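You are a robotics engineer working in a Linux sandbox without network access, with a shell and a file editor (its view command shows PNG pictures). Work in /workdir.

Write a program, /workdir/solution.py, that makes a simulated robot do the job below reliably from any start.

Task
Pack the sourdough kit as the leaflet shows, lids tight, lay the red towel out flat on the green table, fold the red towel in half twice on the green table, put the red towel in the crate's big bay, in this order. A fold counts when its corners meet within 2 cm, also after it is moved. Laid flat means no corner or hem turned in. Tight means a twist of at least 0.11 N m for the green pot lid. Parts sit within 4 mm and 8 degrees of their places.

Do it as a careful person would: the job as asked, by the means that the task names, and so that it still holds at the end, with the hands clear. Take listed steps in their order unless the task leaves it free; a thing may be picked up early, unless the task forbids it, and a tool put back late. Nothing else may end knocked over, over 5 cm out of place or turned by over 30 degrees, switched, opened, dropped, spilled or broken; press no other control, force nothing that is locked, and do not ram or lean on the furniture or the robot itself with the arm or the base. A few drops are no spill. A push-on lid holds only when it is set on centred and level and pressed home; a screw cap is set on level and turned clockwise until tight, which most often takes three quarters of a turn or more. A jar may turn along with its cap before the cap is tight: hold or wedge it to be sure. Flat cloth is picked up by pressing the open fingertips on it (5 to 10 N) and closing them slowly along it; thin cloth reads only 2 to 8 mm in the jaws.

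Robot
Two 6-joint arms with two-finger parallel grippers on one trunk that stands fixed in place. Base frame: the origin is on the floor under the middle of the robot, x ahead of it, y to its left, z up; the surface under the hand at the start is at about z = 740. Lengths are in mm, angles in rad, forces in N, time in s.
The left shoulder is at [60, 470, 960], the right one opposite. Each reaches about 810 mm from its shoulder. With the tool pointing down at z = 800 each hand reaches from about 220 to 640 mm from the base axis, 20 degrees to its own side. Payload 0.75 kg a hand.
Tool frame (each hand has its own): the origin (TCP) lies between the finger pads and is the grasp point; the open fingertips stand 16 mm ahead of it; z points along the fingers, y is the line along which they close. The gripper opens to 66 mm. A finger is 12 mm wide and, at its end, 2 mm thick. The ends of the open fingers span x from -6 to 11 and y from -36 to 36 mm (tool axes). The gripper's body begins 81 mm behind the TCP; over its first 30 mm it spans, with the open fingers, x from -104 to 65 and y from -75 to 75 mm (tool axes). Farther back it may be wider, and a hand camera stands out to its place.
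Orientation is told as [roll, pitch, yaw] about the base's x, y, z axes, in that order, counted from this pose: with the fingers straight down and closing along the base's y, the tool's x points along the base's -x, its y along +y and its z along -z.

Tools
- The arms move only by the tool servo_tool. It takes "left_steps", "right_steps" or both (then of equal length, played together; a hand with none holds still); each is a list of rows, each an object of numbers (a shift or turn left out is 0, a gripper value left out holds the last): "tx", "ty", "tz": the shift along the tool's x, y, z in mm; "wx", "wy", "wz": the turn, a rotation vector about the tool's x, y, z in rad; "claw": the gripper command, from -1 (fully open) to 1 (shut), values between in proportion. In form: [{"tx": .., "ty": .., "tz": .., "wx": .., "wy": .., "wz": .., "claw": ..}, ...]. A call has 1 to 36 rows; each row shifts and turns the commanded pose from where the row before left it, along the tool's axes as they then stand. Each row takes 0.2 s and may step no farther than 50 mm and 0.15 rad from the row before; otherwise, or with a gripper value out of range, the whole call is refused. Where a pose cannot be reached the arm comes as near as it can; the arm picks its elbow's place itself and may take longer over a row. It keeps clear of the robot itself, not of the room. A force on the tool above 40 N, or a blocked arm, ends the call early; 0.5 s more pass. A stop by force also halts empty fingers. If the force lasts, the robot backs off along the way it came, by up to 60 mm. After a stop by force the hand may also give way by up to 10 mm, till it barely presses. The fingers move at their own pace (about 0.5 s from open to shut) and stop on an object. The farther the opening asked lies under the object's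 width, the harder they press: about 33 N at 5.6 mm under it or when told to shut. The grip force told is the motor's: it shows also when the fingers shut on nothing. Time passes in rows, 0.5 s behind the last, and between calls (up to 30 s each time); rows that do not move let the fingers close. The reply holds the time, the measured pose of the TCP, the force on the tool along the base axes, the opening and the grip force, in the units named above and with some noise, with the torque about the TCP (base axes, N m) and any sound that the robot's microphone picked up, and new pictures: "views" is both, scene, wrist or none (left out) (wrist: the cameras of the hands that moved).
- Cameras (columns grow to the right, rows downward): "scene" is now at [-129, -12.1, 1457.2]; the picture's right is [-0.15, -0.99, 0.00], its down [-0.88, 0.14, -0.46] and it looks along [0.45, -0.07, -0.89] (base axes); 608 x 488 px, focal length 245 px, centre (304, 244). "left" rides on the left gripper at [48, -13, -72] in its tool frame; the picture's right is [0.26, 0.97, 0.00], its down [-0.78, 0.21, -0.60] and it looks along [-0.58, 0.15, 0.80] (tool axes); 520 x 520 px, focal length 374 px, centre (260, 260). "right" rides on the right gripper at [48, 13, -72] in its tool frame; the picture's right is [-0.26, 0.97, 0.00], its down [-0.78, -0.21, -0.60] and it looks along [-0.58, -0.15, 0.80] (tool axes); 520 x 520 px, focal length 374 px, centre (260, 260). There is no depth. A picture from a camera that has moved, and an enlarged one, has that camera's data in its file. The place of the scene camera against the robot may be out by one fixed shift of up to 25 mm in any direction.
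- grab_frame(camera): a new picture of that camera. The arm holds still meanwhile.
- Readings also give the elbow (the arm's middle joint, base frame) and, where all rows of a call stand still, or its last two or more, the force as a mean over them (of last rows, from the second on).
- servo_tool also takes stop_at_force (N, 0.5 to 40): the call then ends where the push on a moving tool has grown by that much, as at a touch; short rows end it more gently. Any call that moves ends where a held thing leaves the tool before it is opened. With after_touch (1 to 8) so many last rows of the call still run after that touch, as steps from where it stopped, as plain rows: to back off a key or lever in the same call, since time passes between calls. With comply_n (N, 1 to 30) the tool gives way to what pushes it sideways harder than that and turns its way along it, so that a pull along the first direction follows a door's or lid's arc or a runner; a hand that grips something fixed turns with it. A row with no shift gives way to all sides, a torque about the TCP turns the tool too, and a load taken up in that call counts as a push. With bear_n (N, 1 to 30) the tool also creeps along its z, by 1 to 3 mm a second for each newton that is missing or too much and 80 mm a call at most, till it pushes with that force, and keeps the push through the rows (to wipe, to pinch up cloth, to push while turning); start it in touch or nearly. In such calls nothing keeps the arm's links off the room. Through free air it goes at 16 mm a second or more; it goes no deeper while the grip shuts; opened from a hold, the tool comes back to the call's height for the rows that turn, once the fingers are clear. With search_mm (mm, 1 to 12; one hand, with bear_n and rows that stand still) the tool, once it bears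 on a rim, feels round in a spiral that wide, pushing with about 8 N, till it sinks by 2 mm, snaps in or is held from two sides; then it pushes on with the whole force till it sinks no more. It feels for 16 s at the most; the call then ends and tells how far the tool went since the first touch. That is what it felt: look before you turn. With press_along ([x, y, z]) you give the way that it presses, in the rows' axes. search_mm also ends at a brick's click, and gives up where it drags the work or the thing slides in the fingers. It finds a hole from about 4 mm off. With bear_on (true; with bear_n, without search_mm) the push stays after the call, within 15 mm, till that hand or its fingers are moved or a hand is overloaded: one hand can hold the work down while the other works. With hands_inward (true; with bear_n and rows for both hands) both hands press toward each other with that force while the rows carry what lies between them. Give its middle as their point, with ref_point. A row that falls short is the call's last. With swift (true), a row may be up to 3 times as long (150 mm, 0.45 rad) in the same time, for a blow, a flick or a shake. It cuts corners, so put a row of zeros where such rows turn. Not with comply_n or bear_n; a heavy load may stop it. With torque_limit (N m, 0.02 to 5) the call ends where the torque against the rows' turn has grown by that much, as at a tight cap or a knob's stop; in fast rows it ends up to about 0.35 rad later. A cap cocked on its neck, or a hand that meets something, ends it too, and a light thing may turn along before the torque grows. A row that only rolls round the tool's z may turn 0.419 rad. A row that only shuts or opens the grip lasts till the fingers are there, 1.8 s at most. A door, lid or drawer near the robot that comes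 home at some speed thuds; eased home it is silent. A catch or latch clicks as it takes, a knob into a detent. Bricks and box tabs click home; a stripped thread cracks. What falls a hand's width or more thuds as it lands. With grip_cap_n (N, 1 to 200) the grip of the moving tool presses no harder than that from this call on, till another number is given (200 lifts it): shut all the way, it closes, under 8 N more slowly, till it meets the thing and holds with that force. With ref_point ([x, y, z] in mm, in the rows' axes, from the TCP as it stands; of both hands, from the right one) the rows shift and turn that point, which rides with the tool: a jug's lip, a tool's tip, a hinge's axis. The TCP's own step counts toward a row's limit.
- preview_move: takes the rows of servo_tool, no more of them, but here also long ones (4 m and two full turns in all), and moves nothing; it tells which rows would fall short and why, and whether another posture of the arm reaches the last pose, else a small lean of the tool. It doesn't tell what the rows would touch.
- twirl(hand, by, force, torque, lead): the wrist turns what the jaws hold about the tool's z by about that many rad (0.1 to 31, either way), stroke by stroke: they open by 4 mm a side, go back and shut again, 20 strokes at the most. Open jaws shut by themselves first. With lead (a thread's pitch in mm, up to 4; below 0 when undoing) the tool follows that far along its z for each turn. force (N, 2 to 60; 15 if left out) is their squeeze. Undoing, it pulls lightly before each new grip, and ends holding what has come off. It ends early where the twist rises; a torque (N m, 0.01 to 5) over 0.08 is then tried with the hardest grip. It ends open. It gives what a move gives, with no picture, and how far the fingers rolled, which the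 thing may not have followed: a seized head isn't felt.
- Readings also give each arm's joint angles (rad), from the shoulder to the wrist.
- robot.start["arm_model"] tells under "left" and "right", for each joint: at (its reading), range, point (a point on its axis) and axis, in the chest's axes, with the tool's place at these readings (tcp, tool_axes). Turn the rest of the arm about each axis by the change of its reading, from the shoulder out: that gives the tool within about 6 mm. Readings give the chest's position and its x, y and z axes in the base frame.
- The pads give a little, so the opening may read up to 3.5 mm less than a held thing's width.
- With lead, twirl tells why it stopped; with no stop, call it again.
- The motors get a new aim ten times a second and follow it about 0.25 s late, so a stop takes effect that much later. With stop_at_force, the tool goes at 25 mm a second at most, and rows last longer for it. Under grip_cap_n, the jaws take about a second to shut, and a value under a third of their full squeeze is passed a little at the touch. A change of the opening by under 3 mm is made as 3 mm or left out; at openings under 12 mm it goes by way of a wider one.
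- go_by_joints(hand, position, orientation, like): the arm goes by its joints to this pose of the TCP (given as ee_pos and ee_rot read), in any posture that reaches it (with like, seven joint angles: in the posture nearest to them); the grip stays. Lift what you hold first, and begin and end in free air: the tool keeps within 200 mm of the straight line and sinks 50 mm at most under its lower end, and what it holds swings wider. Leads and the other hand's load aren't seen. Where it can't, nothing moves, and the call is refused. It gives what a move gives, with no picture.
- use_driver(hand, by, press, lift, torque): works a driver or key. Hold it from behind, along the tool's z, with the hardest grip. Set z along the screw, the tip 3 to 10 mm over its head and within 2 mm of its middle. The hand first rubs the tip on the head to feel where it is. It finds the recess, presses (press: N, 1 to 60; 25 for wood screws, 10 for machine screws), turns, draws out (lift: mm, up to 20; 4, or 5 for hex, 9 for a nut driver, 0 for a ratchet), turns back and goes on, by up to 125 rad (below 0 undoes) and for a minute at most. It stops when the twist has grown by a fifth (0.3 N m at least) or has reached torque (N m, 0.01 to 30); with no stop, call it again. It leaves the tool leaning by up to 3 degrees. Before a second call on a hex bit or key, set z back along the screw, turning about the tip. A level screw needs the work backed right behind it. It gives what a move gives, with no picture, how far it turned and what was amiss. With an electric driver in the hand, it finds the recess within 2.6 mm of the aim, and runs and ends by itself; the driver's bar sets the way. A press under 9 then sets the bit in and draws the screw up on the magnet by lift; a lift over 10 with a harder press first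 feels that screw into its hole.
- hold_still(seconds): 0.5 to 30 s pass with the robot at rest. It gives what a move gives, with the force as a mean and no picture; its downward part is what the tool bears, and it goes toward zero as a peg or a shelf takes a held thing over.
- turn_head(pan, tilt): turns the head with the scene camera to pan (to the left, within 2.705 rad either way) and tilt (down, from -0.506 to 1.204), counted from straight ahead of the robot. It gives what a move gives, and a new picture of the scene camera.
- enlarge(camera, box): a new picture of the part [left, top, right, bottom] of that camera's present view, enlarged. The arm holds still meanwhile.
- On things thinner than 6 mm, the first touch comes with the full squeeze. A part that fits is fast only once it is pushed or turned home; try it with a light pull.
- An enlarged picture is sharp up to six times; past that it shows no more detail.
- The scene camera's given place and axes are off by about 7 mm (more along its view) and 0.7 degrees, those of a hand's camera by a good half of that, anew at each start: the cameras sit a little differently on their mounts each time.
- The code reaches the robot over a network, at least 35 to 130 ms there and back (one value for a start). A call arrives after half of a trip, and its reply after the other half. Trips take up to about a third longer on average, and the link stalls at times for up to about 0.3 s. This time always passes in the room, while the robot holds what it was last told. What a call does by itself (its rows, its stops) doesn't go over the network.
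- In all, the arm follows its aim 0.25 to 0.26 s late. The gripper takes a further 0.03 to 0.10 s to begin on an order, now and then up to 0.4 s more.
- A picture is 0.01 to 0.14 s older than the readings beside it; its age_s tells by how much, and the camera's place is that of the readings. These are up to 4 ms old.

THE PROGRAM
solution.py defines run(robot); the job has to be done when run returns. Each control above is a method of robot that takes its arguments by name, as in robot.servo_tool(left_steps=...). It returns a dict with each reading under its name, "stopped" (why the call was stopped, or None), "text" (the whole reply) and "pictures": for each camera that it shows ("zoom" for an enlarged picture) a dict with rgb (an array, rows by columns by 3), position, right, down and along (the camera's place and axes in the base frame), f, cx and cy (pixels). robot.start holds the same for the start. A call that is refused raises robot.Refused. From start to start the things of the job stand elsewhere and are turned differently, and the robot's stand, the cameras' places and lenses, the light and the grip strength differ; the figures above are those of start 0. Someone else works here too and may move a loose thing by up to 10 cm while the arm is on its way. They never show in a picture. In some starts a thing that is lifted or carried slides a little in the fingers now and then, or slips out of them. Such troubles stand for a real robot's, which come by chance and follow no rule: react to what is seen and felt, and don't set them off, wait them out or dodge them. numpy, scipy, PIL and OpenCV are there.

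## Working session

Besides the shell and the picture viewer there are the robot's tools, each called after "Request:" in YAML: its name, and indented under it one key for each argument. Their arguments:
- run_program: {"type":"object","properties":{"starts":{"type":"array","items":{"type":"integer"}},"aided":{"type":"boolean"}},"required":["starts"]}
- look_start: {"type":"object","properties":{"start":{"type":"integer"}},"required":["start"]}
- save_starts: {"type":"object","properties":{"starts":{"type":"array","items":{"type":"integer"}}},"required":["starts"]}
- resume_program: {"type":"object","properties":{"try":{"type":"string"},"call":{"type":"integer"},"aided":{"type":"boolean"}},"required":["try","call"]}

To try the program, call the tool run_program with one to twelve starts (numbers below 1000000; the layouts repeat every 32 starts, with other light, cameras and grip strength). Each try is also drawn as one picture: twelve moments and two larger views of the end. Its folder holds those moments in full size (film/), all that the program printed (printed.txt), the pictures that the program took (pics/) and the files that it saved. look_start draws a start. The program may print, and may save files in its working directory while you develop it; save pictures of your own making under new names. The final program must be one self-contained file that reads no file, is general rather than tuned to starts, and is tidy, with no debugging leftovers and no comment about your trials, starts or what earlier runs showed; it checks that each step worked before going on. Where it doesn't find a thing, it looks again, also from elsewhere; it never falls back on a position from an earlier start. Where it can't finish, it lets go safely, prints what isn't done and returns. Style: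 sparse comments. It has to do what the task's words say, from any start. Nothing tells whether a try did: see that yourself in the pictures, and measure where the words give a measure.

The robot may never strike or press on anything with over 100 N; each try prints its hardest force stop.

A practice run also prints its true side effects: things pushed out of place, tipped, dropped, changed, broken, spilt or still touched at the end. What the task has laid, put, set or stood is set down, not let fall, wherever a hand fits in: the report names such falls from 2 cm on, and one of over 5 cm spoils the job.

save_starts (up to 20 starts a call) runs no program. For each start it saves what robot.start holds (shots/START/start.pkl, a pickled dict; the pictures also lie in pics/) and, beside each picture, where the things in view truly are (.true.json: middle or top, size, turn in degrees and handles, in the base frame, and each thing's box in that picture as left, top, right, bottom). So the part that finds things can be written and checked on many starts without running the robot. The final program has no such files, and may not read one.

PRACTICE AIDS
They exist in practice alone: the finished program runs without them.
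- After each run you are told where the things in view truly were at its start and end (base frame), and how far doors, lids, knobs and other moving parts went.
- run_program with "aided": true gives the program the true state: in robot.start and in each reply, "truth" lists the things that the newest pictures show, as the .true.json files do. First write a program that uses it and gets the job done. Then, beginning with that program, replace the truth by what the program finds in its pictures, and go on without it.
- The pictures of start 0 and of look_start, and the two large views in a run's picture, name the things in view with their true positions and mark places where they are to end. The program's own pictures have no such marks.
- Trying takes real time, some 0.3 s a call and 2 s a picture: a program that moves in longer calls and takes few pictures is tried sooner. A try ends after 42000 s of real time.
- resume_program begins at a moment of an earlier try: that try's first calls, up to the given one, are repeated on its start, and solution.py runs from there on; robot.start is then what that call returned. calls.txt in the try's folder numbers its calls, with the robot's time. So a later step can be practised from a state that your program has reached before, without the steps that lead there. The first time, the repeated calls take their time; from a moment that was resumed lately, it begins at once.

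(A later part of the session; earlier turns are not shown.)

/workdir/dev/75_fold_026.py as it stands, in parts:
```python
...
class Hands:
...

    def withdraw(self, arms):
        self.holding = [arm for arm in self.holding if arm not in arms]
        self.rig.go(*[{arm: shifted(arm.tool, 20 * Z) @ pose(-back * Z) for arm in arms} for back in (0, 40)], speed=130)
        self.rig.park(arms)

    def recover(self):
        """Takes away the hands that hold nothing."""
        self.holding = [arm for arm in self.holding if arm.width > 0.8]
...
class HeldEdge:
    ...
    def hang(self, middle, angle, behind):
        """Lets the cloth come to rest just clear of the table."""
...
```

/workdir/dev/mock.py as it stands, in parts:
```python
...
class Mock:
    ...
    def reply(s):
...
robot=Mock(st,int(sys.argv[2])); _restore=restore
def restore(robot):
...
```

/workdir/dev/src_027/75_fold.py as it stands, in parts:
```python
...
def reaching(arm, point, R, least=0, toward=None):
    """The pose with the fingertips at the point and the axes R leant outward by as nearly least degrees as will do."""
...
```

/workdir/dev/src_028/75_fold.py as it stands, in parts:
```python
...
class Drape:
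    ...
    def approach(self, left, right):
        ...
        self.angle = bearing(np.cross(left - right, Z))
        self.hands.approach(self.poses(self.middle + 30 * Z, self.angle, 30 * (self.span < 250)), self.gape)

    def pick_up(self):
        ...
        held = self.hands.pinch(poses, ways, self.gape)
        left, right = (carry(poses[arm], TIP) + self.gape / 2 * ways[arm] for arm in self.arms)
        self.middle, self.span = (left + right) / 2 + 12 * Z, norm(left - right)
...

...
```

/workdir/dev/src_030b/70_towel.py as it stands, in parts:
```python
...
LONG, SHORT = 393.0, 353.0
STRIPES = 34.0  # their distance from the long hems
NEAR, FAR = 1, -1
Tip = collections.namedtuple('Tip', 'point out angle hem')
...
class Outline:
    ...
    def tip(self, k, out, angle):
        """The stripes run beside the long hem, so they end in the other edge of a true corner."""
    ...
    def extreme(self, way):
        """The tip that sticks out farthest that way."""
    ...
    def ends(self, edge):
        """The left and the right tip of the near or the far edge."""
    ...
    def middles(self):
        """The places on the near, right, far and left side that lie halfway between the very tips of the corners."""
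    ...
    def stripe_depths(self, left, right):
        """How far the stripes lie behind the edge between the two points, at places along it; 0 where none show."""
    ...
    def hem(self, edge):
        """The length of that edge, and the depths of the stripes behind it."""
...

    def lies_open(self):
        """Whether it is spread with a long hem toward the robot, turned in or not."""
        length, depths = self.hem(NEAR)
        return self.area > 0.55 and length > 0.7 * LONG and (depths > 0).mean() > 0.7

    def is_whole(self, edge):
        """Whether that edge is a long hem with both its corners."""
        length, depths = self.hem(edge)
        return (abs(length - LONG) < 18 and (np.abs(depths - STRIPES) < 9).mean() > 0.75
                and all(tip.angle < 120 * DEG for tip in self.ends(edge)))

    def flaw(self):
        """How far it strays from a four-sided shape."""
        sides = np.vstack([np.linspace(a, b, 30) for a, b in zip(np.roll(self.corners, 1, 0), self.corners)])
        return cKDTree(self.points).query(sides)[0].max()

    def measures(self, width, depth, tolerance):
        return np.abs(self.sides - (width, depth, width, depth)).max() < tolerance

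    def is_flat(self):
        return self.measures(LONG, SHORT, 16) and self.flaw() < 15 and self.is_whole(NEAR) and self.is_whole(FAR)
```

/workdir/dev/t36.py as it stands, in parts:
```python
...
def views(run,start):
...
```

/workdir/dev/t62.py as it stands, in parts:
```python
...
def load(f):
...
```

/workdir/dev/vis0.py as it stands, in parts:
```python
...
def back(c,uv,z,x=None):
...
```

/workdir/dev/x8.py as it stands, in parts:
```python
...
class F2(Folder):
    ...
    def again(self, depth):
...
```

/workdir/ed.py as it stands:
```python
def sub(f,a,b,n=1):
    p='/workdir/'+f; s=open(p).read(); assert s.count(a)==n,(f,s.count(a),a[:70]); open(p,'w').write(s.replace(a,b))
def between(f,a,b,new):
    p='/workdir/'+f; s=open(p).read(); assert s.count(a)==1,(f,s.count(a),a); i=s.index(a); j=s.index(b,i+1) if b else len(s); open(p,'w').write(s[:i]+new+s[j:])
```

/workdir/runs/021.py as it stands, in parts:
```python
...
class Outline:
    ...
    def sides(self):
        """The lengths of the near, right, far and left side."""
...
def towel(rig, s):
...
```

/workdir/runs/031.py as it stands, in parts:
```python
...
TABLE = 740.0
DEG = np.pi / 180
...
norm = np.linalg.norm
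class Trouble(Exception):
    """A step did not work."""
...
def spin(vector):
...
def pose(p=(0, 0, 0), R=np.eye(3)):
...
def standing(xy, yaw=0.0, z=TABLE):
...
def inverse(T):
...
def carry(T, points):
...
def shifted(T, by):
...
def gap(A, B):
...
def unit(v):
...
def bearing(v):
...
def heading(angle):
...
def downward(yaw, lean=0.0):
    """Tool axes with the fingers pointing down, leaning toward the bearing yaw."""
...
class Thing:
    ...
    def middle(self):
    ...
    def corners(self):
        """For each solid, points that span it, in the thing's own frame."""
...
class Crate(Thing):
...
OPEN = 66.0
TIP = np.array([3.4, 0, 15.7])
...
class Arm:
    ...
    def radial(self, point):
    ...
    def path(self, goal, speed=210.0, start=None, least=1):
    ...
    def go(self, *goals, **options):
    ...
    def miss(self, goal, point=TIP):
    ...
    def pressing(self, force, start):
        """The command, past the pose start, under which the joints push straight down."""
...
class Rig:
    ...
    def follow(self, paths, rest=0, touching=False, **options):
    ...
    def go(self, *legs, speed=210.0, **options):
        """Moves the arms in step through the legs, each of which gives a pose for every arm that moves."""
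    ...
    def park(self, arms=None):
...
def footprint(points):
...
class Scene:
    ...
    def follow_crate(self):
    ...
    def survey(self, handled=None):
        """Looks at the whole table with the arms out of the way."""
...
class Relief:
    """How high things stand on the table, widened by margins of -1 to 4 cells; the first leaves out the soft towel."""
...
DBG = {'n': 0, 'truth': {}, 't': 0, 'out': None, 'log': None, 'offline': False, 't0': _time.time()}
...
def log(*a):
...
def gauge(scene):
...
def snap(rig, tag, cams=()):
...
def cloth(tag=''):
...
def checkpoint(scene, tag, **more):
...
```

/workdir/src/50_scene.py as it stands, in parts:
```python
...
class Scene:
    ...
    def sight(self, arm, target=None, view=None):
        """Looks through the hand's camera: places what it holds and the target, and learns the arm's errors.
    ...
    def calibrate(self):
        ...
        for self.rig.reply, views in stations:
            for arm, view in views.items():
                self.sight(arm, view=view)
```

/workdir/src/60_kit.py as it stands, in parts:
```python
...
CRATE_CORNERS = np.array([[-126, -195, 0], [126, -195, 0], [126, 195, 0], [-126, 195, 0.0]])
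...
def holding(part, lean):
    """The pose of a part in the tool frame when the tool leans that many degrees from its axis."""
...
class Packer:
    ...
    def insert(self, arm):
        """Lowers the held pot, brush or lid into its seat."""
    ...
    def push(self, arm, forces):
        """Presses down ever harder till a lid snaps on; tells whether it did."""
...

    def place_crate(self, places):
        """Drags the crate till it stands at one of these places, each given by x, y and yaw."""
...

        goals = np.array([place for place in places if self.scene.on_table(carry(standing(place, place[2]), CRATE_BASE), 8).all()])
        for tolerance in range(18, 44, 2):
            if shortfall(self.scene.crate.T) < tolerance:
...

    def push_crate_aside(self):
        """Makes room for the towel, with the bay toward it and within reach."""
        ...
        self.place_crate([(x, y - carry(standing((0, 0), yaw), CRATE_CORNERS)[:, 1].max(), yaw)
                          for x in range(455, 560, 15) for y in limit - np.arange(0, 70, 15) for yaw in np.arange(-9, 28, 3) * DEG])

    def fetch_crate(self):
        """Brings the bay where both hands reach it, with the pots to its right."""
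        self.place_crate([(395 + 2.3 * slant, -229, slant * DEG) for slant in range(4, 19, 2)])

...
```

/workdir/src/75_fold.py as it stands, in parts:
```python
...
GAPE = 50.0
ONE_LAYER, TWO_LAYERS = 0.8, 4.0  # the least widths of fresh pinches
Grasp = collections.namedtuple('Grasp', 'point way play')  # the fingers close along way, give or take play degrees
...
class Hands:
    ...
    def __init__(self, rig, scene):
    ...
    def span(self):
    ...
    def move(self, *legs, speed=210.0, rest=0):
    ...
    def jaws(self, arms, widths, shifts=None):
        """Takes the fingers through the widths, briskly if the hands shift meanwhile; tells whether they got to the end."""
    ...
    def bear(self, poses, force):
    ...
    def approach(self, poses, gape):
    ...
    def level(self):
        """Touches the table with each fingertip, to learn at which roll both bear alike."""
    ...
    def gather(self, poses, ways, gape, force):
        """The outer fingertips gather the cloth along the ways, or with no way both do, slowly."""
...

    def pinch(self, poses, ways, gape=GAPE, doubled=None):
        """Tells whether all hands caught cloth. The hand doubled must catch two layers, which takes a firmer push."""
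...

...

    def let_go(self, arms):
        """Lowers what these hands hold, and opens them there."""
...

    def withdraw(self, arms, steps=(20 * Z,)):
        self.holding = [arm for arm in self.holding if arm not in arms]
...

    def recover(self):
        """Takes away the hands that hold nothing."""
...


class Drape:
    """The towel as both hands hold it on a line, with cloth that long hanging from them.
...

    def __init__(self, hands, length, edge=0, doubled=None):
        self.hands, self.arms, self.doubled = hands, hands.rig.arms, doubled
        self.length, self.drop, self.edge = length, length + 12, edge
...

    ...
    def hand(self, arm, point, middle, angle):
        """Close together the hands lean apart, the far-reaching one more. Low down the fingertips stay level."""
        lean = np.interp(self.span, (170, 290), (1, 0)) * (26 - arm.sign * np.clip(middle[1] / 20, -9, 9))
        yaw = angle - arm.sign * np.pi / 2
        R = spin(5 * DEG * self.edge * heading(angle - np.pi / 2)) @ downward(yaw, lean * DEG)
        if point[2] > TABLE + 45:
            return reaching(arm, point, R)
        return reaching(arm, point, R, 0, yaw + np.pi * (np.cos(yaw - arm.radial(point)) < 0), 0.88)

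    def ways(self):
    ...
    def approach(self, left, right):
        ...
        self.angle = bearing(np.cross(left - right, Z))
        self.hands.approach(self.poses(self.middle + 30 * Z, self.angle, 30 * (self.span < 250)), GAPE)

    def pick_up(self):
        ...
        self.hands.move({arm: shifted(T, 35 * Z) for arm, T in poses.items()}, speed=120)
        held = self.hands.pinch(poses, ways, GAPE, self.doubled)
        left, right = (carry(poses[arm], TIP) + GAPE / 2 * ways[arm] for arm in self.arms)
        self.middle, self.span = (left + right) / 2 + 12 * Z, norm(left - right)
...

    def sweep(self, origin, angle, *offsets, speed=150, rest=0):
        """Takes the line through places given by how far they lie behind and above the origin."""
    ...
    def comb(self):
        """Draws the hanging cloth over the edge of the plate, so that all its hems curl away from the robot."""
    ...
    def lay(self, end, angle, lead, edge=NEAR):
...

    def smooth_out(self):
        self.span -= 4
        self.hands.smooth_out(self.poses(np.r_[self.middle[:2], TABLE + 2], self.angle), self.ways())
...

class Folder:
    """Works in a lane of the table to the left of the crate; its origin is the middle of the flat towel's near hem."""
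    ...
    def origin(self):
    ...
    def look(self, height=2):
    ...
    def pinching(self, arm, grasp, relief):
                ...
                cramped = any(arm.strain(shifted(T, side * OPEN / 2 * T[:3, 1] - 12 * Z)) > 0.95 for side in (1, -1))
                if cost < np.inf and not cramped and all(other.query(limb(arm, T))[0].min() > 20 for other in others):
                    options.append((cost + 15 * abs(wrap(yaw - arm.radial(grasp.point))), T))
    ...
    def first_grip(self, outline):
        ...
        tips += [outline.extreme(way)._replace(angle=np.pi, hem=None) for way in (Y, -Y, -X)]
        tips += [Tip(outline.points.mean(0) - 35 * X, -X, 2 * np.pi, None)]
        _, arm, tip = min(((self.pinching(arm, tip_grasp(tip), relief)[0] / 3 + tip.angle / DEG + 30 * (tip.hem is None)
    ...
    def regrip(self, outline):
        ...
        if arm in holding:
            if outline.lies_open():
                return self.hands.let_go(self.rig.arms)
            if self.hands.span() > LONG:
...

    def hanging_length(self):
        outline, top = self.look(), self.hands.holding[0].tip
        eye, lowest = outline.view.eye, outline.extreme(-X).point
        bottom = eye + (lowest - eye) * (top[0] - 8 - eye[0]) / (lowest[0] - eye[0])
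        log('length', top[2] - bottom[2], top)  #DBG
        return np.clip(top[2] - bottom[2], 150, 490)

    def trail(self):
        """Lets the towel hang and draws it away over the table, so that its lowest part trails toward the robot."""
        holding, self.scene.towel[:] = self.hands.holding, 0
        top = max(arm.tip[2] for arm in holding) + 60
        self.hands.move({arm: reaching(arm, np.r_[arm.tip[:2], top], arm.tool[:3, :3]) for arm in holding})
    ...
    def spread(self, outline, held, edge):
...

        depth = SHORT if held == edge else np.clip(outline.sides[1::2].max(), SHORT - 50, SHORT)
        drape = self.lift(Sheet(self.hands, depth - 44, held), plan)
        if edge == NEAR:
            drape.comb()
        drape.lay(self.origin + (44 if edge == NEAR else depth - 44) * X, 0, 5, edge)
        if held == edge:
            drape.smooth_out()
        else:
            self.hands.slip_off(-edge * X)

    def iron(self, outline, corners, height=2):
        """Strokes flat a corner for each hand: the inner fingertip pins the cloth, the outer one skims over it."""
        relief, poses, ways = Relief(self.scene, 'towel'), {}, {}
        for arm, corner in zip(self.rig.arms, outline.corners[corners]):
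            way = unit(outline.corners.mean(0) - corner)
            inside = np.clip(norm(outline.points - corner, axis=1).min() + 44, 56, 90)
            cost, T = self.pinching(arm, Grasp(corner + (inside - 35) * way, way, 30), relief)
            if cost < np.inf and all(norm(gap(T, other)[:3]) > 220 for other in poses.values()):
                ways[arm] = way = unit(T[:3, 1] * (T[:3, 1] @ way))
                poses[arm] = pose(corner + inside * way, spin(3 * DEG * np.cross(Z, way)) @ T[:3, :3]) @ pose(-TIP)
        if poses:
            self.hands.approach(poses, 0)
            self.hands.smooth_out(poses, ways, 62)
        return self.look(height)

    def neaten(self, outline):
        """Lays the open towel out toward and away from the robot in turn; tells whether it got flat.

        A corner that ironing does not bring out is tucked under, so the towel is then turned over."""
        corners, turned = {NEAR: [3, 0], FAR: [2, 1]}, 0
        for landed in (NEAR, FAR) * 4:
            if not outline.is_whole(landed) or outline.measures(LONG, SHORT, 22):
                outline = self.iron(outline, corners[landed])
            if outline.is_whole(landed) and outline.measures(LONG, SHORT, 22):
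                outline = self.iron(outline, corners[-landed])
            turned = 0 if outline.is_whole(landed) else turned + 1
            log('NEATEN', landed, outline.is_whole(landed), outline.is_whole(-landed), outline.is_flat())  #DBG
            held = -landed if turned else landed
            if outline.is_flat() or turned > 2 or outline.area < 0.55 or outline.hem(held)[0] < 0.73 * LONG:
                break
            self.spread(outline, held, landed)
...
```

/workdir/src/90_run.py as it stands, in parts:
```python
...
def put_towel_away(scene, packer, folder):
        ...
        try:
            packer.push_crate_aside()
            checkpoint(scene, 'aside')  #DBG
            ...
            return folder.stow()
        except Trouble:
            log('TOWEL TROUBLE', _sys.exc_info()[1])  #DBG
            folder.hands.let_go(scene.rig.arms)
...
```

```bash
cd /workdir && cp -r src runs/src_031 && cat > /tmp/e1.py <<'E'
import sys; sys.path.insert(0,'/workdir')
from ed import *
f='src/70_towel.py'
between(f,'    def lies_open(self):','    def flaw(self):','''    def lies_open(self):
        """Whether it is spread with a long hem toward the robot, turned in or not."""
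        left, right = (tip.point for tip in self.ends(NEAR))
        length, depths = self.hem(NEAR)
        return self.area > 0.55 and length > max(0.7 * LONG, 2.4 * abs(left[0] - right[0])) and (depths > 0).mean() > 0.7

    def is_whole(self, edge):
        """Whether that edge is a long hem in its full length."""
        length, depths = self.hem(edge)
        return abs(length - LONG) < 18 and (np.abs(depths - STRIPES) < 9).mean() > 0.75

    def lacks(self):
        """How far the cloth stays short of each corner."""
        return cKDTree(self.points).query(self.corners)[0]

    def ears(self):
        """Which corners are turned in."""
        tips = [self.extreme(unit(corner - self.corners.mean(0))) for corner in self.corners]
        return np.array([tip.angle for tip in tips]) / DEG + self.lacks() > 122

''')
between(f,'    def is_flat(self):',None,'''    def is_flat(self):
        return (self.measures(LONG, SHORT + 3, 15) and self.flaw() < 15 and not self.ears().any()
                and self.is_whole(NEAR) and self.is_whole(FAR))
''')
f='src/75_fold.py'
between(f,'    def pinch(self, poses, ways, gape=GAPE, doubled=None):','    def let_go(self, arms):','''    def pinch(self, poses, ways, gape, doubled=False):
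        """Tells whether all hands caught cloth. To catch both layers of doubled cloth takes a firmer push."""
        shut = self.gather(poses, ways, gape, 20 if doubled else 9)
        for force in (23, 26):
            thin = {arm: T for arm, T in poses.items() if doubled and arm.width < TWO_LAYERS}
            if thin:
                self.jaws(thin, np.linspace(12, gape, 4))
                self.gather(thin, ways, gape, force)
        caught = all(arm.width > (0.6 * TWO_LAYERS if doubled else ONE_LAYER) for arm in poses)
        self.rig.go({arm: shifted(T, 12 * Z) for arm, T in shut.items()}, speed=50)
        self.holding += poses
        return caught

    def smooth_out(self, poses, ways, gape, pull=0):
        """Opens the fingers while they bear down, the outer ones against the ways, which spreads the pleats again.

        Before that they draw the cloth between the hands taut by pull."""
        self.bear(poses, 6)
        if pull:
            self.rig.follow({arm: arm.path(arm.pressing(6, shifted(T, -pull * ways[arm])), 40, arm.aim)
                             for arm, T in poses.items()}, touching=True)
            log('  pulled', pull, [(arm.side, arm.miss(T)) for arm, T in poses.items()])  #DBG
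        self.jaws(poses, np.linspace(12, gape, 6), {arm: -(gape / 2 + 4) * way for arm, way in ways.items()})
        log('  smoothed', [(arm.side, arm.miss(T), arm.width) for arm, T in poses.items()])  #DBG
        self.withdraw(poses)

    def slip_off(self, way, by=18):
        """The leading fingers open a little, and the others tip the pleat over that way."""
        self.jaws(self.holding, (12, 16, 16), {arm: 5 * way for arm in self.holding})
        self.rig.go({arm: shifted(arm.tool, 9 * Z) for arm in self.holding})
        self.jaws(self.holding, (20, 25, 30), {arm: (by + 7) * way for arm in self.holding})
        self.jaws(self.holding, (30, 30, GAPE), {arm: 40 * Z for arm in self.holding})
        self.withdraw(self.holding)

''')
between(f,'    def withdraw(self, arms, steps','    def recover(self):','''    def withdraw(self, arms):
        self.holding = [arm for arm in self.holding if arm not in arms]
        raised = {arm: shifted(arm.tool, 20 * Z) for arm in arms}
        self.rig.go(raised, {arm: T @ pose(-40 * Z) for arm, T in raised.items()}, speed=130)
        self.rig.park(arms)

''')
sub(f,'''    def __init__(self, hands, length, edge=0, doubled=None):
        self.hands, self.arms, self.doubled = hands, hands.rig.arms, doubled''','''    def __init__(self, hands, length, edge=0, gape=GAPE, doubled=False):
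        self.hands, self.arms, self.gape, self.doubled = hands, hands.rig.arms, gape, doubled''')
sub(f,'np.clip(middle[1] / 20, -9, 9))','np.clip(middle[1] / 20, -9, 9) * np.cos(angle))')
sub(f,'30 * (self.span < 250)), GAPE)','30 * (self.span < 250)), self.gape)')
sub(f,'self.hands.pinch(poses, ways, GAPE, self.doubled)','self.hands.pinch(poses, ways, self.gape, self.doubled)')
sub(f,'carry(poses[arm], TIP) + GAPE / 2 * ways[arm]','carry(poses[arm], TIP) + self.gape / 2 * ways[arm]')
between(f,'    def smooth_out(self):\n','class Folder:','''    def draw_over(self, wall, angle, floor):
        """Hangs the cloth behind a wall, given by its foot on that side, and lays it on the floor in front of it.

        The wall turns the ends of all layers back before they land, so that none tucks under."""
        drop, down = self.drop, floor - wall[2]
        self.sweep(wall, angle, (-30, drop + 50), (40, drop + 45))
        self.sweep(wall, angle, (40, drop - 3), speed=100, rest=1)
        snap(self.hands.rig, 'hung')  #DBG
        arc = np.array([(-.06, .98), (-.25, .92), (-.43, .72), (-.6, .48), (-.77, .26), (-.92, .11)]) * drop
        self.sweep(wall, angle, *arc[:3], speed=90); snap(self.hands.rig, 'over'); arc = arc[3:]  #DBG
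        self.sweep(wall, angle, *arc, (-drop - 6, down + 7), (-drop - 20, down + 6), speed=90)
        snap(self.hands.rig, 'laid', ['left'])  #DBG

    def smooth_out(self):
        self.span -= 4
        self.hands.smooth_out(self.poses(np.r_[self.middle[:2], TABLE + 2], self.angle), self.ways(), self.gape)


class Sheet(Drape):
    """The open towel, held by the corners of its near or its far edge. Far out the hands lean off the leaflet."""

    turned_over = False

    def hand(self, arm, point, middle, angle):
        yaw = angle + arm.sign * self.edge * (135 if self.turned_over else 45) * DEG
        toward = yaw if self.edge == FAR and not self.turned_over else None
        return reaching(arm, point, downward(yaw), np.interp(point[0], (430, 520), (0, 22)), toward)

    def ways(self):
        return {arm: self.edge * heading(self.angle - arm.sign * self.edge * 45 * DEG) for arm in self.arms}

    def stretch(self):
        """Moves the hands apart till the hem holds them back."""
        while self.span < min(self.hands.span() + 8, LONG - 60):
            self.span += 12
            self.sweep(self.middle, self.angle, (0, 0))
        log('stretched', self.span, self.hands.span())  #DBG
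        self.span = self.hands.span() + 2


''')
sub(f,'''                if cost < np.inf and not cramped and all(other''','''                astride = relief.depths(carry(T, np.linspace(TIP - OPEN / 2 * Y, TIP + OPEN / 2 * Y, 12)))[2] > 10
                if cost < np.inf and not cramped and not astride and all(other''')
sub(f,'''        tips += [Tip(outline.points.mean(0) - 35 * X, -X, 2 * np.pi, None)]''','''        middle = outline.points.mean(0)
        tips += [Tip((middle + point) / 2 - 35 * X, -X, 2 * np.pi, None) for point in (middle, *outline.middles())]''')
sub(f,'''            if outline.lies_open():
                return self.hands.let_go(self.rig.arms)''','''            if self.hands.span() < LONG and outline.lies_open():
                return self.hands.let_go(self.rig.arms)''')
between(f,'    def hanging_length(self):','    def trail(self):','''    def hanging_length(self):
        try:
            outline, top = self.look(), self.hands.holding[0].tip
        except Trouble:
            return 200  # too short to hang into the picture
        eye, lowest = outline.view.eye, outline.extreme(-X).point
        bottom = eye + (lowest - eye) * (top[0] - 8 - eye[0]) / (lowest[0] - eye[0])
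        log('length', top[2] - bottom[2], top)  #DBG
        return np.clip(top[2] - bottom[2], 150, 490)

''')
between(f,'        depth = SHORT if held == edge else',None,'''        depth = SHORT if held == edge else np.clip(outline.sides[1::2].max(), SHORT - 50, SHORT)
        sheet = self.lift(Sheet(self.hands, depth - 44, held), plan)
        if outline.hem(held)[0] < LONG - 12:
            sheet.stretch()
        sheet.turned_over = held != edge
        if edge == NEAR:
            sheet.comb()
        sheet.lay(self.origin + (44 if edge == NEAR else depth - 44) * X, 0, 5, edge)
        if sheet.turned_over:
            self.hands.let_go(self.rig.arms)
        else:
            sheet.smooth_out()

    def iron(self, outline, corners, pull=0, height=2):
        """Strokes flat a corner for each hand: the inner fingertip pins the cloth, the outer one skims over it."""
        relief, poses, ways = Relief(self.scene, 'towel'), {}, {}
        for k in corners:
            arm, corner, lack = self.rig.arms[k < 2], outline.corners[k], outline.lacks()[k]
            way = unit(outline.corners.mean(0) - corner)
            inside = np.clip(lack + max(44, lack + 8), 56, 130)
            cost, T = self.pinching(arm, Grasp(corner + (inside - 35) * way, way, 30), relief)
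            if cost < np.inf and all(norm(gap(T, other)[:3]) > 220 for other in poses.values()):
                ways[arm] = way = unit(T[:3, 1] * (T[:3, 1] @ way))
                poses[arm] = pose(corner + inside * way, spin(3 * DEG * np.cross(Z, way)) @ T[:3, :3]) @ pose(-TIP)
        if not poses:
            return outline
        self.hands.approach(poses, 0)
        self.hands.smooth_out(poses, ways, 62, pull * (len(poses) == 2))
        return self.look(height)

    def smooth(self, outline, landed):
        """Irons the corners of the edge that landed last; a towel in shape is drawn taut and ironed crosswise."""
        if not outline.measures(LONG, SHORT, 32):
            return self.iron(outline, [k for k in ((0, 3) if landed == NEAR else (1, 2)) if outline.ears()[k]])
        for pair in ([0, 2], [1, 3]):
            slack = np.hypot(LONG, SHORT) - norm(np.subtract(*outline.corners[pair]))
            lacks = outline.lacks()
            outline = self.iron(outline, pair, np.clip(slack / 2, 0, 12) + 5)
            outline = self.iron(outline, [k for k in pair if outline.ears()[k] and outline.lacks()[k] < lacks[k] - 5])
        return outline

    def neaten(self, outline):
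        """Lifts the open towel by the edge that landed last and lays it out anew; tells whether it got flat.

        A corner that ironing does not bring out is tucked under, so the towel is then turned over."""
        landed = NEAR
        for rounds_left in reversed(range(8)):
            outline = self.smooth(outline, landed)
            length = outline.hem(landed)[0]
            log('NEATEN', landed, outline.ears(), outline.is_whole(NEAR), outline.is_whole(FAR), '%.0f' % length, outline.is_flat())  #DBG
            if outline.is_flat() or not rounds_left or outline.area < 0.55 or length < 0.7 * LONG:
                return outline.is_flat()
            edge = NEAR if outline.ears().any() and length > LONG - 60 else landed
            log('SPREAD', 'N' if landed == NEAR else 'X' if edge == NEAR else 'F')  #DBG
            self.spread(outline, landed, edge)
            outline, landed = self.look(), -edge

    def flatten(self, deadline):
        blind = 0
        while self.rig.reply['time_s'] < deadline and blind < 4:
            try:
                outline = self.look()
                if self.hands.holding:
                    self.regrip(outline)
                elif outline.lies_open() and self.neaten(outline):
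                    return
                else:
                    self.pinch(self.first_grip)
                blind = 0
            except Trouble as trouble:
                log('TROUBLE', trouble)  #DBG
                self.hands.recover()
                if not self.hands.holding:
                    self.scene.survey()
                    blind += 1
            while self.hands.holding:
                try:
                    self.trail()
                    break
                except Trouble as trouble:
                    log('TROUBLE', trouble)  #DBG
                    self.hands.let_go(sorted(self.hands.holding, key=lambda arm: arm.width)[:1])
        raise Trouble('the towel does not lie flat')

    def take_off_crate(self):
        """Moves the towel to the lane if it lies in or on the crate."""
        if (footprint(carry(self.scene.crate.T, 0.9 * CRATE_CORNERS)) * self.scene.towel > 0).sum() > 200:
            self.pinch(self.first_grip)
            arm = self.hands.holding[0]
            self.hands.move(self.hanging(min(arm.tip[0], 480), {arm: arm.tip[1]}, 420), self.hanging(400, {arm: 150}, 420))
            self.hands.let_go([arm])
            self.scene.survey()

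    def halve(self, drape, sides, margins, offset):
        """Lifts the towel by the middles of two sides, so that both halves hang.

        The half that will lie below goes round the fingertips, so it is given more length by the offset."""
        def plan(outline, deeper):
            left, right = outline.middles()[sides]
            along = unit(left - right)
            return np.array([left - (margins[0] + deeper) * along, right + margins[1] * along]) + offset * np.cross(along, Z)

        return self.lift(drape, plan, 3)

    def fold_lengthwise(self):
        """Leaves the doubled towel aslant, so that each hand reaches the middle of one long side."""
        x, angle = max(self.origin[0] + 65, 355), 25 * DEG
        drape = self.halve(Drape(self.hands, (SHORT - GAPE) / 2), [3, 1], (18, 18), 6)
        drape.comb()
        drape.lay(np.array([x, 0.4 * x - 17, TABLE]) + GAPE / 2 * heading(angle), angle, 15)
        self.hands.slip_off(-heading(angle))
        outline = self.iron(self.look(4), [1, 2], height=4)
        log('fold1', np.int32(outline.stripe_depths(*outline.corners[[1, 2]])))  #DBG
        if not outline.measures(LONG, SHORT / 2 - 2, 15):
            raise Trouble('the first fold is uneven')

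    def fold_across(self):
        """Lands the halves over the crate's end wall; returns the bearing from the new fold to the corners."""
        C = self.scene.crate.T
        wall = carry(C, (22, 192.5, Crate.FLOOR))
        angle = min(bearing(C[:3, 0]), (wall[0] - 402) / 204) - np.pi / 2
        drape = self.halve(Drape(self.hands, (LONG - GAPE) / 2, doubled=True), [2, 0], (24, 12), 4)
        snap(self.rig, 'lifted')  #DBG
        drape.draw_over(wall, angle, TABLE)
        self.hands.slip_off(-heading(angle))
        if not self.look(8).measures(LONG / 2 - 5, SHORT / 2, 28):
            raise Trouble('the second fold is uneven')

    def stow(self):
        """Takes the folded towel by its last fold and draws it into the bay over the far wall."""
        def plan(outline, deeper):
            left, right = outline.corners[[2, 3]]
            along = unit(left - right)
            return np.array([left - 26 * along, right + 16 * along]) + (7 + deeper) * np.cross(along, Z)

        crate = self.scene.crate
        angle = bearing(crate.T[:3, 0])
        drape = self.lift(Drape(self.hands, LONG / 2 - 38, NEAR, 62), plan, 10)
        snap(self.rig, 'lifted')  #DBG
        drape.draw_over(carry(crate.T, (123.5, 76, 0)), angle, TABLE + Crate.FLOOR)
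        self.hands.slip_off(-heading(angle), 12)
        self.scene.survey()
        outline = self.look(12)
        inside = (np.abs(carry(inverse(crate.T), outline.points) - Crate.BAY) < 135).all()
        if not inside or not outline.measures(SHORT / 2 - 8, LONG / 2 - 18, 38):
            raise Trouble('the towel does not lie folded in the bay')
''')
sub(f,'''"""Lands the halves over the crate's end wall; returns the bearing from the new fold to the corners."""''','''"""Lands the halves on the table over the crate's end wall."""''')
f='src/60_kit.py'
sub(f,'def place_crate(self, places):','def place_crate(self, places, within):')
sub(f,'for tolerance in range(18, 44, 2):','for tolerance in range(within, within + 26, 2):')
sub(f,'for yaw in np.arange(-9, 28, 3) * DEG])','for yaw in np.arange(-9, 28, 3) * DEG], 18)')
sub(f,'self.place_crate([(395 + 2.3 * slant, -229, slant * DEG) for slant in range(4, 19, 2)])','self.place_crate([(376 + 6.5 * slant, 2.2 * slant - 306, slant * DEG) for slant in range(17, 26)], 12)')
f='src/90_run.py'
between(f,'            packer.push_crate_aside()','        except Trouble:\n            log(\'TOWEL','''            folder.take_off_crate()
            packer.push_crate_aside()
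            checkpoint(scene, 'aside')  #DBG
            folder.flatten(deadline)
            checkpoint(scene, 'flat')  #DBG
            folder.fold_lengthwise()
            checkpoint(scene, 'fold1')  #DBG
            scene.survey()
            packer.fetch_crate()
            checkpoint(scene, 'fetched')  #DBG
            folder.fold_across()
            checkpoint(scene, 'fold2')  #DBG
            scene.survey()
            return folder.stow()
''')
E
python3 /tmp/e1.py && cat > dev/x9.py <<'E'
def run(robot):
    global TWO_LAYERS
    rig, s, more = restore(robot); f = Folder(rig, s); p = Packer(rig, s)
    s.pots, s.lids, s.packed = [], [], [s.scraper, s.brush]
    s.survey = lambda *a: None; TWO_LAYERS = 1; P0 = robot.P.copy()
    def sp(h, e): f.spread(f.look(), h, e); robot.P[:] = P0
    extra = [lambda h=h, e=e: sp(h, e) for h, e in ((NEAR, NEAR), (FAR, FAR), (FAR, NEAR))]
    def fetch(): s.crate.T = standing((506, -262), 20 * DEG); s.follow_crate()
    def off(): s.towel[:] = 20 * footprint(robot.P); f.take_off_crate()
    for step in [f.hands.level] + extra + [lambda: f.flatten(robot.t + 200), f.fold_lengthwise, fetch, f.fold_across, f.stow, off]:
        log('STEP', step.__name__)
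        try: step()
        except Trouble as e: log('TROUBLE', e)
E
export OMP_NUM_THREADS=1; time python3 dev/mock.py runs/021_start10/ck_0172_flat.pkl 0 dev/x9.py > /tmp/m.txt 2>&1; grep -v "moved True" /tmp/m.txt | cut -c1-170 | tail -90
```

```text
RESUME mock 0
STEP level
level left -0.29 [[np.float64(740.017295171876), np.float64(740.2645459342639)], [np.float64(740.3685852178468), np.float64(740.0937482870567)]] [376.3  213.09 741.99]
level right 0.14 [[np.float64(740.017295171876), np.float64(740.2645459342639)], [np.float64(740.3685852178468), np.float64(740.0937482870567)]] [ 347.77 -122.8   742.  ]
Traceback (most recent call last):
  File "/workdir/dev/mock.py", line 71, in <module>
    run(robot); print('time',robot.t)
    ~~~^^^^^^^
  File "<string>", line 12, in run
  File "/workdir/src/75_fold.py", line 78, in level
    self.withdraw(poses, [130 * Z])
    ~~~~~~~~~~~~~^^^^^^^^^^^^^^^^^^
TypeError: Hands.withdraw() takes 2 positional arguments but 3 were given
real	0m0.915s
user	0m0.810s
sys	0m0.070s
```

```bash
cd /workdir && cat > /tmp/e1.py <<'E'
import sys; sys.path.insert(0,'/workdir')
from ed import *
f='src/75_fold.py'
sub(f,'self.withdraw(poses, [130 * Z])','self.withdraw(poses, 130)')
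sub(f,'def withdraw(self, arms):','def withdraw(self, arms, rise=20):')
sub(f,'raised = {arm: shifted(arm.tool, 20 * Z) for arm in arms}','raised = {arm: shifted(arm.tool, rise * Z) for arm in arms}')
E
python3 /tmp/e1.py; export OMP_NUM_THREADS=1; time python3 dev/mock.py runs/021_start10/ck_0172_flat.pkl 0 dev/x9.py > /tmp/m.txt 2>&1; grep -v "moved True" /tmp/m.txt | cut -c1-170 | tail -100
```

```text
RESUME mock 0
STEP level
level left -0.29 [[np.float64(740.017295171876), np.float64(740.2645459342639)], [np.float64(740.3685852178468), np.float64(740.0937482870567)]] [376.3  213.09 741.99]
level right 0.14 [[np.float64(740.017295171876), np.float64(740.2645459342639)], [np.float64(740.3685852178468), np.float64(740.0937482870567)]] [ 347.77 -122.8   742.  ]
STEP <lambda>
  look 1.00 2 [392.42 352.   392.52 353.75] [[272, -156], [624, -156], [626, 236], [272, 236]]
  look 1.00 2 [392.42 352.   392.52 353.75] [[272, -156], [624, -156], [626, 236], [272, 236]]
pinch left [316.3 193.2 742. ] lean 0 [-4.81  3.32  0.  ] 2.5 50.0 9
pinch right [ 316.66 -113.05  742.  ] lean 0 [-3.73 -5.21  0.01] 2.5 50.0 9
  smoothed [('left', array([-22.1 ,  22.65,   0.  ]), 50.0), ('right', array([-22.34, -23.24,   0.  ]), 50.0)]
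STEP <lambda>
  look 1.00 2 [392.42 352.   392.52 353.75] [[272, -156], [624, -156], [626, 236], [272, 236]]
  look 1.00 2 [392.42 352.   392.52 353.75] [[272, -156], [624, -156], [626, 236], [272, 236]]
pinch left [582.48 193.06 742.  ] lean 22 [-8.31  3.39  0.01] 2.5 50.0 9
pinch right [ 582.11 -111.76  742.  ] lean 22 [-6.75 -4.23  0.  ] 2.5 50.0 9
  smoothed [('left', array([16.24, 22.31,  0.  ]), 50.0), ('right', array([ 16.71, -23.44,   0.  ]), 50.0)]
STEP <lambda>
  look 1.00 2 [392.42 352.   392.52 353.75] [[272, -156], [624, -156], [626, 236], [272, 236]]
  look 1.00 2 [392.42 352.   392.52 353.75] [[272, -156], [624, -156], [626, 236], [272, 236]]
pinch left [582.48 193.06 742.  ] lean 22 [-8.31  3.39  0.01] 2.5 50.0 9
pinch right [ 582.11 -111.76  742.  ] lean 22 [-6.75 -4.23  0.  ] 2.5 50.0 9
STEP <lambda>
  look 1.00 2 [392.42 352.   392.52 353.75] [[272, -156], [624, -156], [626, 236], [272, 236]]
  pulled 5.0 [('right', array([-6.45, -8.65,  0.01])), ('left', array([ 0.24,  5.23, -0.  ]))]
  smoothed [('right', array([-28.35, -32.48,   0.  ]), 62.0), ('left', array([23.13, 31.71, -0.  ]), 62.0)]
  look 1.00 2 [392.42 352.   392.52 353.75] [[272, -156], [624, -156], [626, 236], [272, 236]]
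  pulled 5.5720642153249855 [('right', array([ 0.49, -6.51,  0.  ])), ('left', array([-7.15,  8.05,  0.  ]))]
  smoothed [('right', array([ 23.21, -33.02,   0.  ]), 62.0), ('left', array([-28.97,  32.26,   0.  ]), 62.0)]
  look 1.00 2 [392.42 352.   392.52 353.75] [[272, -156], [624, -156], [626, 236], [272, 236]]
NEATEN 1 [False False False False] True True 394 True
STEP fold_lengthwise
  look 1.00 2 [391.89 351.52 391.98 353.26] [[272, -155], [623, -156], [625, 235], [272, 235]]
pinch left [454.49 217.92 742.  ] lean 0 [-5.58 -9.68  0.02] 2.5 50.0 9
pinch right [ 454.62 -138.03  742.  ] lean 0 [-4.93  9.32 -0.01] 2.5 50.0 9
   near 126 strain [0.15 0.93]
   near 180 strain [0.   0.89]
  look 0.40 24 [388.73 146.94 392.35 146.49] [[453, -43], [588, 14], [430, 373], [297, 312]]
  smoothed [('right', array([ 20.43, -29.86,  -1.99]), 62.0), ('left', array([-4.82, 36.15, -2.  ]), 62.0)]
  look 0.40 24 [388.73 146.94 392.35 146.49] [[453, -43], [588, 14], [430, 373], [297, 312]]
fold1 [34 34 34 34 34 34 34 34 34 34 34 34 34 34]
TROUBLE the first fold is uneven
STEP fetch
STEP fold_across
  look 0.40 24 [389.69 146.88 392.83 146.81] [[454, -43], [589, 14], [431, 373], [298, 313]]
pinch left [498.92 184.77 742.  ] lean 23 [-8.89  5.19  0.01] 2.5 50.0 20
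pinch right [380.13 131.95 742.  ] lean 45 [ -5.94 -14.86   0.04] 2.5 50.0 20
   near 42 strain [0.53 0.76]
   near 20 strain [0.58 0.61]
   near 37 strain [0.58 0.  ]
   near 21 strain [0.57 0.  ]
   near 17 strain [0.87 0.51]
   near 27 strain [0.13 0.61]
   near 31 strain [0.06 0.61]
   near 26 strain [0.   1.27]
   near 25 strain [0.08 0.64]
   near 26 strain [0.51 0.69]
  look 0.24 36 [153.89 215.6  185.44 182.18] [[326, -108], [527, -29], [477, 148], [327, 45]]
TROUBLE the second fold is uneven
STEP stow
  look 0.23 34 [151.94 214.54 185.8  182.02] [[325, -107], [525, -30], [475, 148], [325, 44]]
   near 32 strain [0 0]
   near 32 strain [0 0]
   near 34 strain [0 0]
pinch left [475.64 102.17 742.  ] lean 24 [-5.3   3.88  0.01] 2.5 62 9
pinch right [360.48  22.52 742.  ] lean 29 [-3.06 -7.77  0.03] 2.5 62 9
   near 32 strain [0 0]
   near 25 strain [0.59 0.  ]
   near 29 strain [0.6  0.52]
   near 37 strain [0.6 0. ]
   near 39 strain [0.33 0.  ]
   near 38 strain [0.31 0.  ]
   near 38 strain [0.29 0.  ]
   near 39 strain [0.31 0.  ]
   near 39 strain [0.34 0.  ]
  look 0.28 31 [266.16 150.56 249.21 172.98] [[468, -347], [580, -246], [545, 0], [398, -90]]
TROUBLE the towel does not lie folded in the bay
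STEP off
  look 0.28 31 [270.23 152.78 252.48 175.2 ] [[476, -352], [590, -250], [554, 0], [405, -91]]
pinch right [ 439.77 -150.23  742.  ] lean 0 [-4.08 -3.59  0.01] 2.5 50.0 9
   near 340 strain [0.   1.51]
   near 396 strain [0.   5.62]
   near 477 strain [0.   1.08]
   near 469 strain [0.   5.47]
   near 446 strain [0.   3.85]
time 384.79999999999
real	0m24.440s
user	0m24.183s
sys	0m0.272s
```

```bash
cd /workdir && cat > /tmp/e1.py <<'E'
import sys; sys.path.insert(0,'/workdir')
from ed import *
f='src/75_fold.py'
sub(f,'''        if point[2] > TABLE + 45:
            return reaching(arm, point, R)
        return reaching(arm, point, R, 0, yaw + np.pi * (np.cos(yaw - arm.radial(point)) < 0), 0.88)
''','''        if point[2] < TABLE + 4:
            return reaching(arm, point, R, 0, yaw + np.pi * (np.cos(yaw - arm.radial(point)) < 0), 0.88)
        spare = -30 * heading(angle) * (point[2] < TABLE + 60 and np.cos(angle - arm.radial(point)) < 0)
        return shifted(reaching(arm, point + spare, R), -spare)
''')
sub(f,'Low down the fingertips stay level.','On the table the fingertips stay level.')
sub(f,'{arm: arm.tip[1]}, 420), self.hanging(400, {arm: 150}, 420))','{arm: arm.tip[1]}, 400), self.hanging(380, {arm: 70}, 400))')
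sub(f,'max(self.origin[0] + 65, 355), 25 * DEG','max(self.origin[0] + 52, 355), 25 * DEG')
E
python3 /tmp/e1.py; export OMP_NUM_THREADS=1; time python3 dev/mock.py runs/021_start10/ck_0172_flat.pkl 0 dev/x9.py > /tmp/m.txt 2>&1; grep -v "moved True" /tmp/m.txt | cut -c1-170 | sed -n '/fold_across/,$p'; python3 - <<'E'
import pickle,numpy as np,glob
np.set_printoptions(precision=1,suppress=True)
for f in ['runs/021_start10/ck_0172_flat.pkl']+sorted(glob.glob('runs/031*/ck*packed.pkl')):
    st=pickle.load(open(f,'rb')); print(f[5:17],[(a['errors'][6:9], a['errors'][:6]*57.3) for a in st['arms']], st['gauge'])
E
```

```text
STEP fold_across
  look 0.40 24 [390.78 145.02 391.53 145.98] [[456, -43], [589, 14], [432, 373], [298, 314]]
pinch left [499.73 185.17 742.  ] lean 23 [-8.89  5.19  0.01] 2.5 50.0 20
pinch right [380.77 132.74 742.  ] lean 47 [ -5.62 -16.24   0.05] 2.5 50.0 20
   near 19 strain [0.58 0.6 ]
   near 35 strain [0.58 0.  ]
   near 19 strain [0.57 0.  ]
   near 15 strain [0.56 0.  ]
   near 39 strain [0.13 0.  ]
   near 39 strain [0.   0.48]
   near 39 strain [0.08 0.  ]
   near 39 strain [0.51 0.  ]
  look 0.22 39 [167.53 217.52 156.36 167.89] [[336, -115], [522, -2], [475, 146], [336, 52]]
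TROUBLE the second fold is uneven
STEP stow
  look 0.22 39 [167.13 216.19 155.82 167.13] [[336, -114], [521, -2], [473, 145], [335, 52]]
   near 23 strain [0 0]
   near 22 strain [0 0]
   near 25 strain [0 0]
pinch left [475.4 101.  742. ] lean 24 [-5.24  3.86  0.01] 2.5 62 9
pinch right [367.49  28.51 742.  ] lean 29 [-3.16 -7.79  0.03] 2.5 62 9
   near 23 strain [0 0]
   near 14 strain [0.59 0.  ]
   near 18 strain [0.6  0.51]
   near 28 strain [0.6 0. ]
   near 30 strain [0.46 0.  ]
   near 29 strain [0.44 0.  ]
   near 30 strain [0.42 0.  ]
   near 30 strain [0.44 0.  ]
   near 30 strain [0.46 0.  ]
  look 0.26 36 [194.41 152.56 283.35 169.99] [[450, -308], [597, -266], [537, 10], [424, -116]]
TROUBLE the towel does not lie folded in the bay
STEP off
  look 0.27 36 [221.32 162.16 276.16 173.02] [[461, -337], [603, -259], [546, 10], [431, -117]]
pinch right [ 459.04 -139.73  742.  ] lean 0 [-4.24 -3.43  0.  ] 2.5 50.0 9
   near 490 strain [0.   1.36]
   near 502 strain [0.   1.36]
   near 496 strain [0.   1.47]
   near 507 strain [0.   1.38]
   near 483 strain [0.   1.36]
time 387.19999999998987
021_start10/ [(array([ 8.2, -1.8,  0.1]), array([ 0.5, -0. ,  0. , -2.1,  1.3,  1.8])), (array([ 1.4, -6.8, -0.2]), array([ 0.3,  0.1, -0.1, -0.8, -0.1,  0.5]))] [ 1.9 -5.7 -0. ]
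031_start34/ [(array([ 10.4, -11.1,   0.7]), array([ 0.6,  0.2, -0.1, -2.2,  2.3, -2.5])), (array([ -4.1, -17.5,   0.3]), array([-1.4,  0.1, -0.2,  4. , -1.2,  1.4]))] [  1.4 -13.8  -0. ]
031_start35/ [(array([  1.1, -18.6,   0.5]), array([-0.1,  0.1,  0. ,  0.5,  0.5, -0.1])), (array([ -3.6, -21.3,  -0.1]), array([-0.5,  0.1, -0.1,  1.7, -0.6,  1.6]))] [ -1.6 -18.6   0. ]
031_start38/ [(array([24.3,  8.3, -0.3]), array([-0.1,  0.2, -0.5,  0.7,  1. , -1.7])), (array([21.3,  8.5, -0.3]), array([ 0.3,  0.3,  0.2, -0.9, -0.9, -0.7]))] [22.3  8.5 -0. ]
031_start39/ [(array([ 9.3,  3.7, -1.3]), array([-1.2, -0. , -0.4,  3.7,  1.1,  3.3])), (array([ 0.1,  8.7, -0.1]), array([ 0.9,  0.1,  0. , -3.1, -2.5, -1.5]))] [ 7.4  6.  -0. ]
031_start41/ [(array([-25.9,  -2.3,  -0.1]), array([-1.2,  0.4, -0.4,  4.2, -1.6, -0.8])), (array([-27.1,   0.2,  -0.5]), array([ 0.5,  0.4, -0.3, -1. , -1.9, -0.5]))] [-20.2   1.3  -0. ]
031_start44/ [(array([-3.9, -9.3, -0.7]), array([ 0.1,  0. , -0.7, -0.5,  2.5, -1.7])), (array([-13.4, -11. ,  -0.9]), array([-0.1,  0.1, -0.4, -0.2, -0.5, -1.7]))] [-10.3 -11.1  -0. ]
031_start48/ [(array([ 3.1, 16.8,  1.4]), array([-0.2,  0.2,  0. ,  0.2, -0.8,  2.4])), (array([ 2.3, 11.3,  0.2]), array([-1.3, -0.2,  0.4,  4.3, -1.3, -1.7]))] [ 4.3 16.1 -0. ]
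031_start50/ [(array([-9.3, 14.9,  0.4]), array([-0.2,  0.2, -0.5,  0.7,  0.7,  4. ])), (array([-14.9,  10.7,  -1.3]), array([-1.4, -0.1, -0.7,  4.3, -0.5, -0.6]))] [-10.1  15.1  -0. ]
031_start53/ [(array([-26.6,   9.8,  -0.7]), array([ 1. ,  0. , -0.3, -3.3, -1.4,  2.4])), (array([-21.7,   6.8,  -1. ]), array([ 0.5, -0. , -0.2, -1.7,  0.2,  0.3]))] [-22.4   5.6  -0. ]
031_start55/ [(array([-11.9,  13. ,  -1.3]), array([ 0.4, -0.2, -0.3, -1.5,  0.4, -0.7])), (array([-0.5,  7. , -0.6]), array([-0.9,  0. ,  0. ,  2.8,  3.2, -1.1]))] [-12.2  10.5  -0. ]
031_start61/ [(array([-18.8,   2.5,  -0.3]), array([-1.1, -0.2,  0.1,  3.2, -0.5, -2. ])), (array([-21.7,   2.9,  -0.6]), array([-0.7, -0.1, -0.4,  1.4, -0.2, -1.7]))] [-18.4   3.7   0. ]
real	0m24.070s
user	0m23.811s
sys	0m0.256s
```

```bash
cd /workdir && cat > /tmp/e1.py <<'E'
import sys; sys.path.insert(0,'/workdir')
from ed import *
f='src/75_fold.py'
sub(f,'''            self.hands.move(self.hanging(min(arm.tip[0], 480), {arm: arm.tip[1]}, 400), self.hanging(380, {arm: 70}, 400))
''','''            way = (min(arm.tip[0], 480), arm.tip[1], 200), (380, 0, 400), (400, 110, 200)
            self.hands.move(*[self.hanging(x, {arm: y}, z) for x, y, z in way])
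''')
f='src/50_scene.py'
sub(f,'''            for arm, view in views.items():
                self.sight(arm, view=view)''','''            for arm, view in views.items():
                self.sight(arm, view=view)
        self.recentre()

    def recentre(self):
        """A shift that both arms seem to have is the scene camera's."""
        offset = np.mean([arm.errors[6:9] for arm in self.rig.arms], 0) * (1, 1, 0)
        for arm in self.rig.arms:
            arm.errors[6:9] -= offset
        for thing in [self.rig.head, self.table] + self.known:
            thing.T = shifted(thing.T, -offset)
        self.survey()
        gauge(self)  #DBG''')
E
python3 /tmp/e1.py; sed -n '/def blobs/,/^def /p' src/20_view.py; ls runs/031_start49 runs/031_start49/pics | head -30; cat dev/kmock.py | tail -25 | cut -c1-240
```

```text
def blobs(mask, least):
    """The connected patches of a mask, largest first."""
    count, labels, stats, _ = cv2.connectedComponentsWithStats(np.uint8(mask))
    order = sorted(range(1, count), key=lambda k: -stats[k, 4])
    return [labels == k for k in order if stats[k, 4] >= least]


# ---------------------------------------------------------------- shapes

def drum(radius, low, high):
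runs/031_start49:
calls.txt
film
film.png
log.pkl
out.txt
pics
printed.txt
solution.py
start.pkl

runs/031_start49/pics:
000_left.json
000_left.png
000_right.json
000_right.png
000_scene.json
000_scene.png
002_scene.json
002_scene.png
004_scene.json
004_scene.png
005_zoom.json
005_zoom.png
006_zoom.json
006_zoom.png
007_zoom.json
007_zoom.png
008_zoom.json
008_zoom.png
                    g=[p.girth(inverse(T)@p.T) for p in s.scene.known[1:] if norm(p.middle-carry(T,TIP))<50 and carry(T,TIP)[2]<p.top+1 and s.w[h]>p.girth(inverse(T)@p.T)-1]
                    s.w[h]=max([(1-row['claw'])*33]+g[-1:])
            s.n+=len(rows)>0 and list(rows[0])==['wz']
            r.update({h+'_ee_pos':T[:3,3],h+'_ee_rot':Rotation.from_matrix(T[:3,:3]@downward(0).T).as_euler('xyz'),h+'_grip_width':s.w[h],h+'_ft_force':[0,0,0],h+'_ft_torque':[0,0,.4*(s.n>22)]})
        s.t+=.6+.2*max(len(left_steps),len(right_steps)); r['time_s']=s.t
        if max(hard.values())>.95: print('   STRAIN %.2f'%max(hard.values()),[f.name for f in _tb.extract_stack()[2:-2]][1:5])
        return r
_record=lambda *a:None
def log(*a):
    if not a[0].startswith((' ','taking','took','corner','inserted','put','hop','DONE','dra')): print(*a)
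for i in map(int,sys.argv[1:]):
    rig,s,p=world(i); rig.robot=K(rig,s); DBG['drops']=dict(DROPS.get(i,{})); print('=====',i)
    def survey(*a):
        rig.park()
        for part in s.parts:
            if part.T is None:
                at=next(p.free_spots(Relief(s),60))[:3,3] if DROPS[i][part.name][0]!='bay' else carry(s.crate.T,[0,20,5]); fallen=part.height>20; part.T=part.posed(at+(part.width if fallen else part.height)/2*Z,i,fallen)
    def sight(arm,*a):
        if arm.load: arm.load.T=arm.tool@arm.hold
        return collections.defaultdict(lambda:1)
    s.survey,s.sight,s.check_blade=survey,sight,sight
    def drag(sf,base=.9*CRATE_CORNERS,old=p.drag_crate):
        path=p.plan_drag(sf,base); old(sf,base); s.crate.T=path[-1]@inverse(path[0])@s.crate.T; s.follow_crate()
    p.drag_crate=drag
    attempt(p.pack); attempt(p.set_rest_aside); attempt(p.push_crate_aside); attempt(p.put_rest_back); print('time',rig.robot.t)
```

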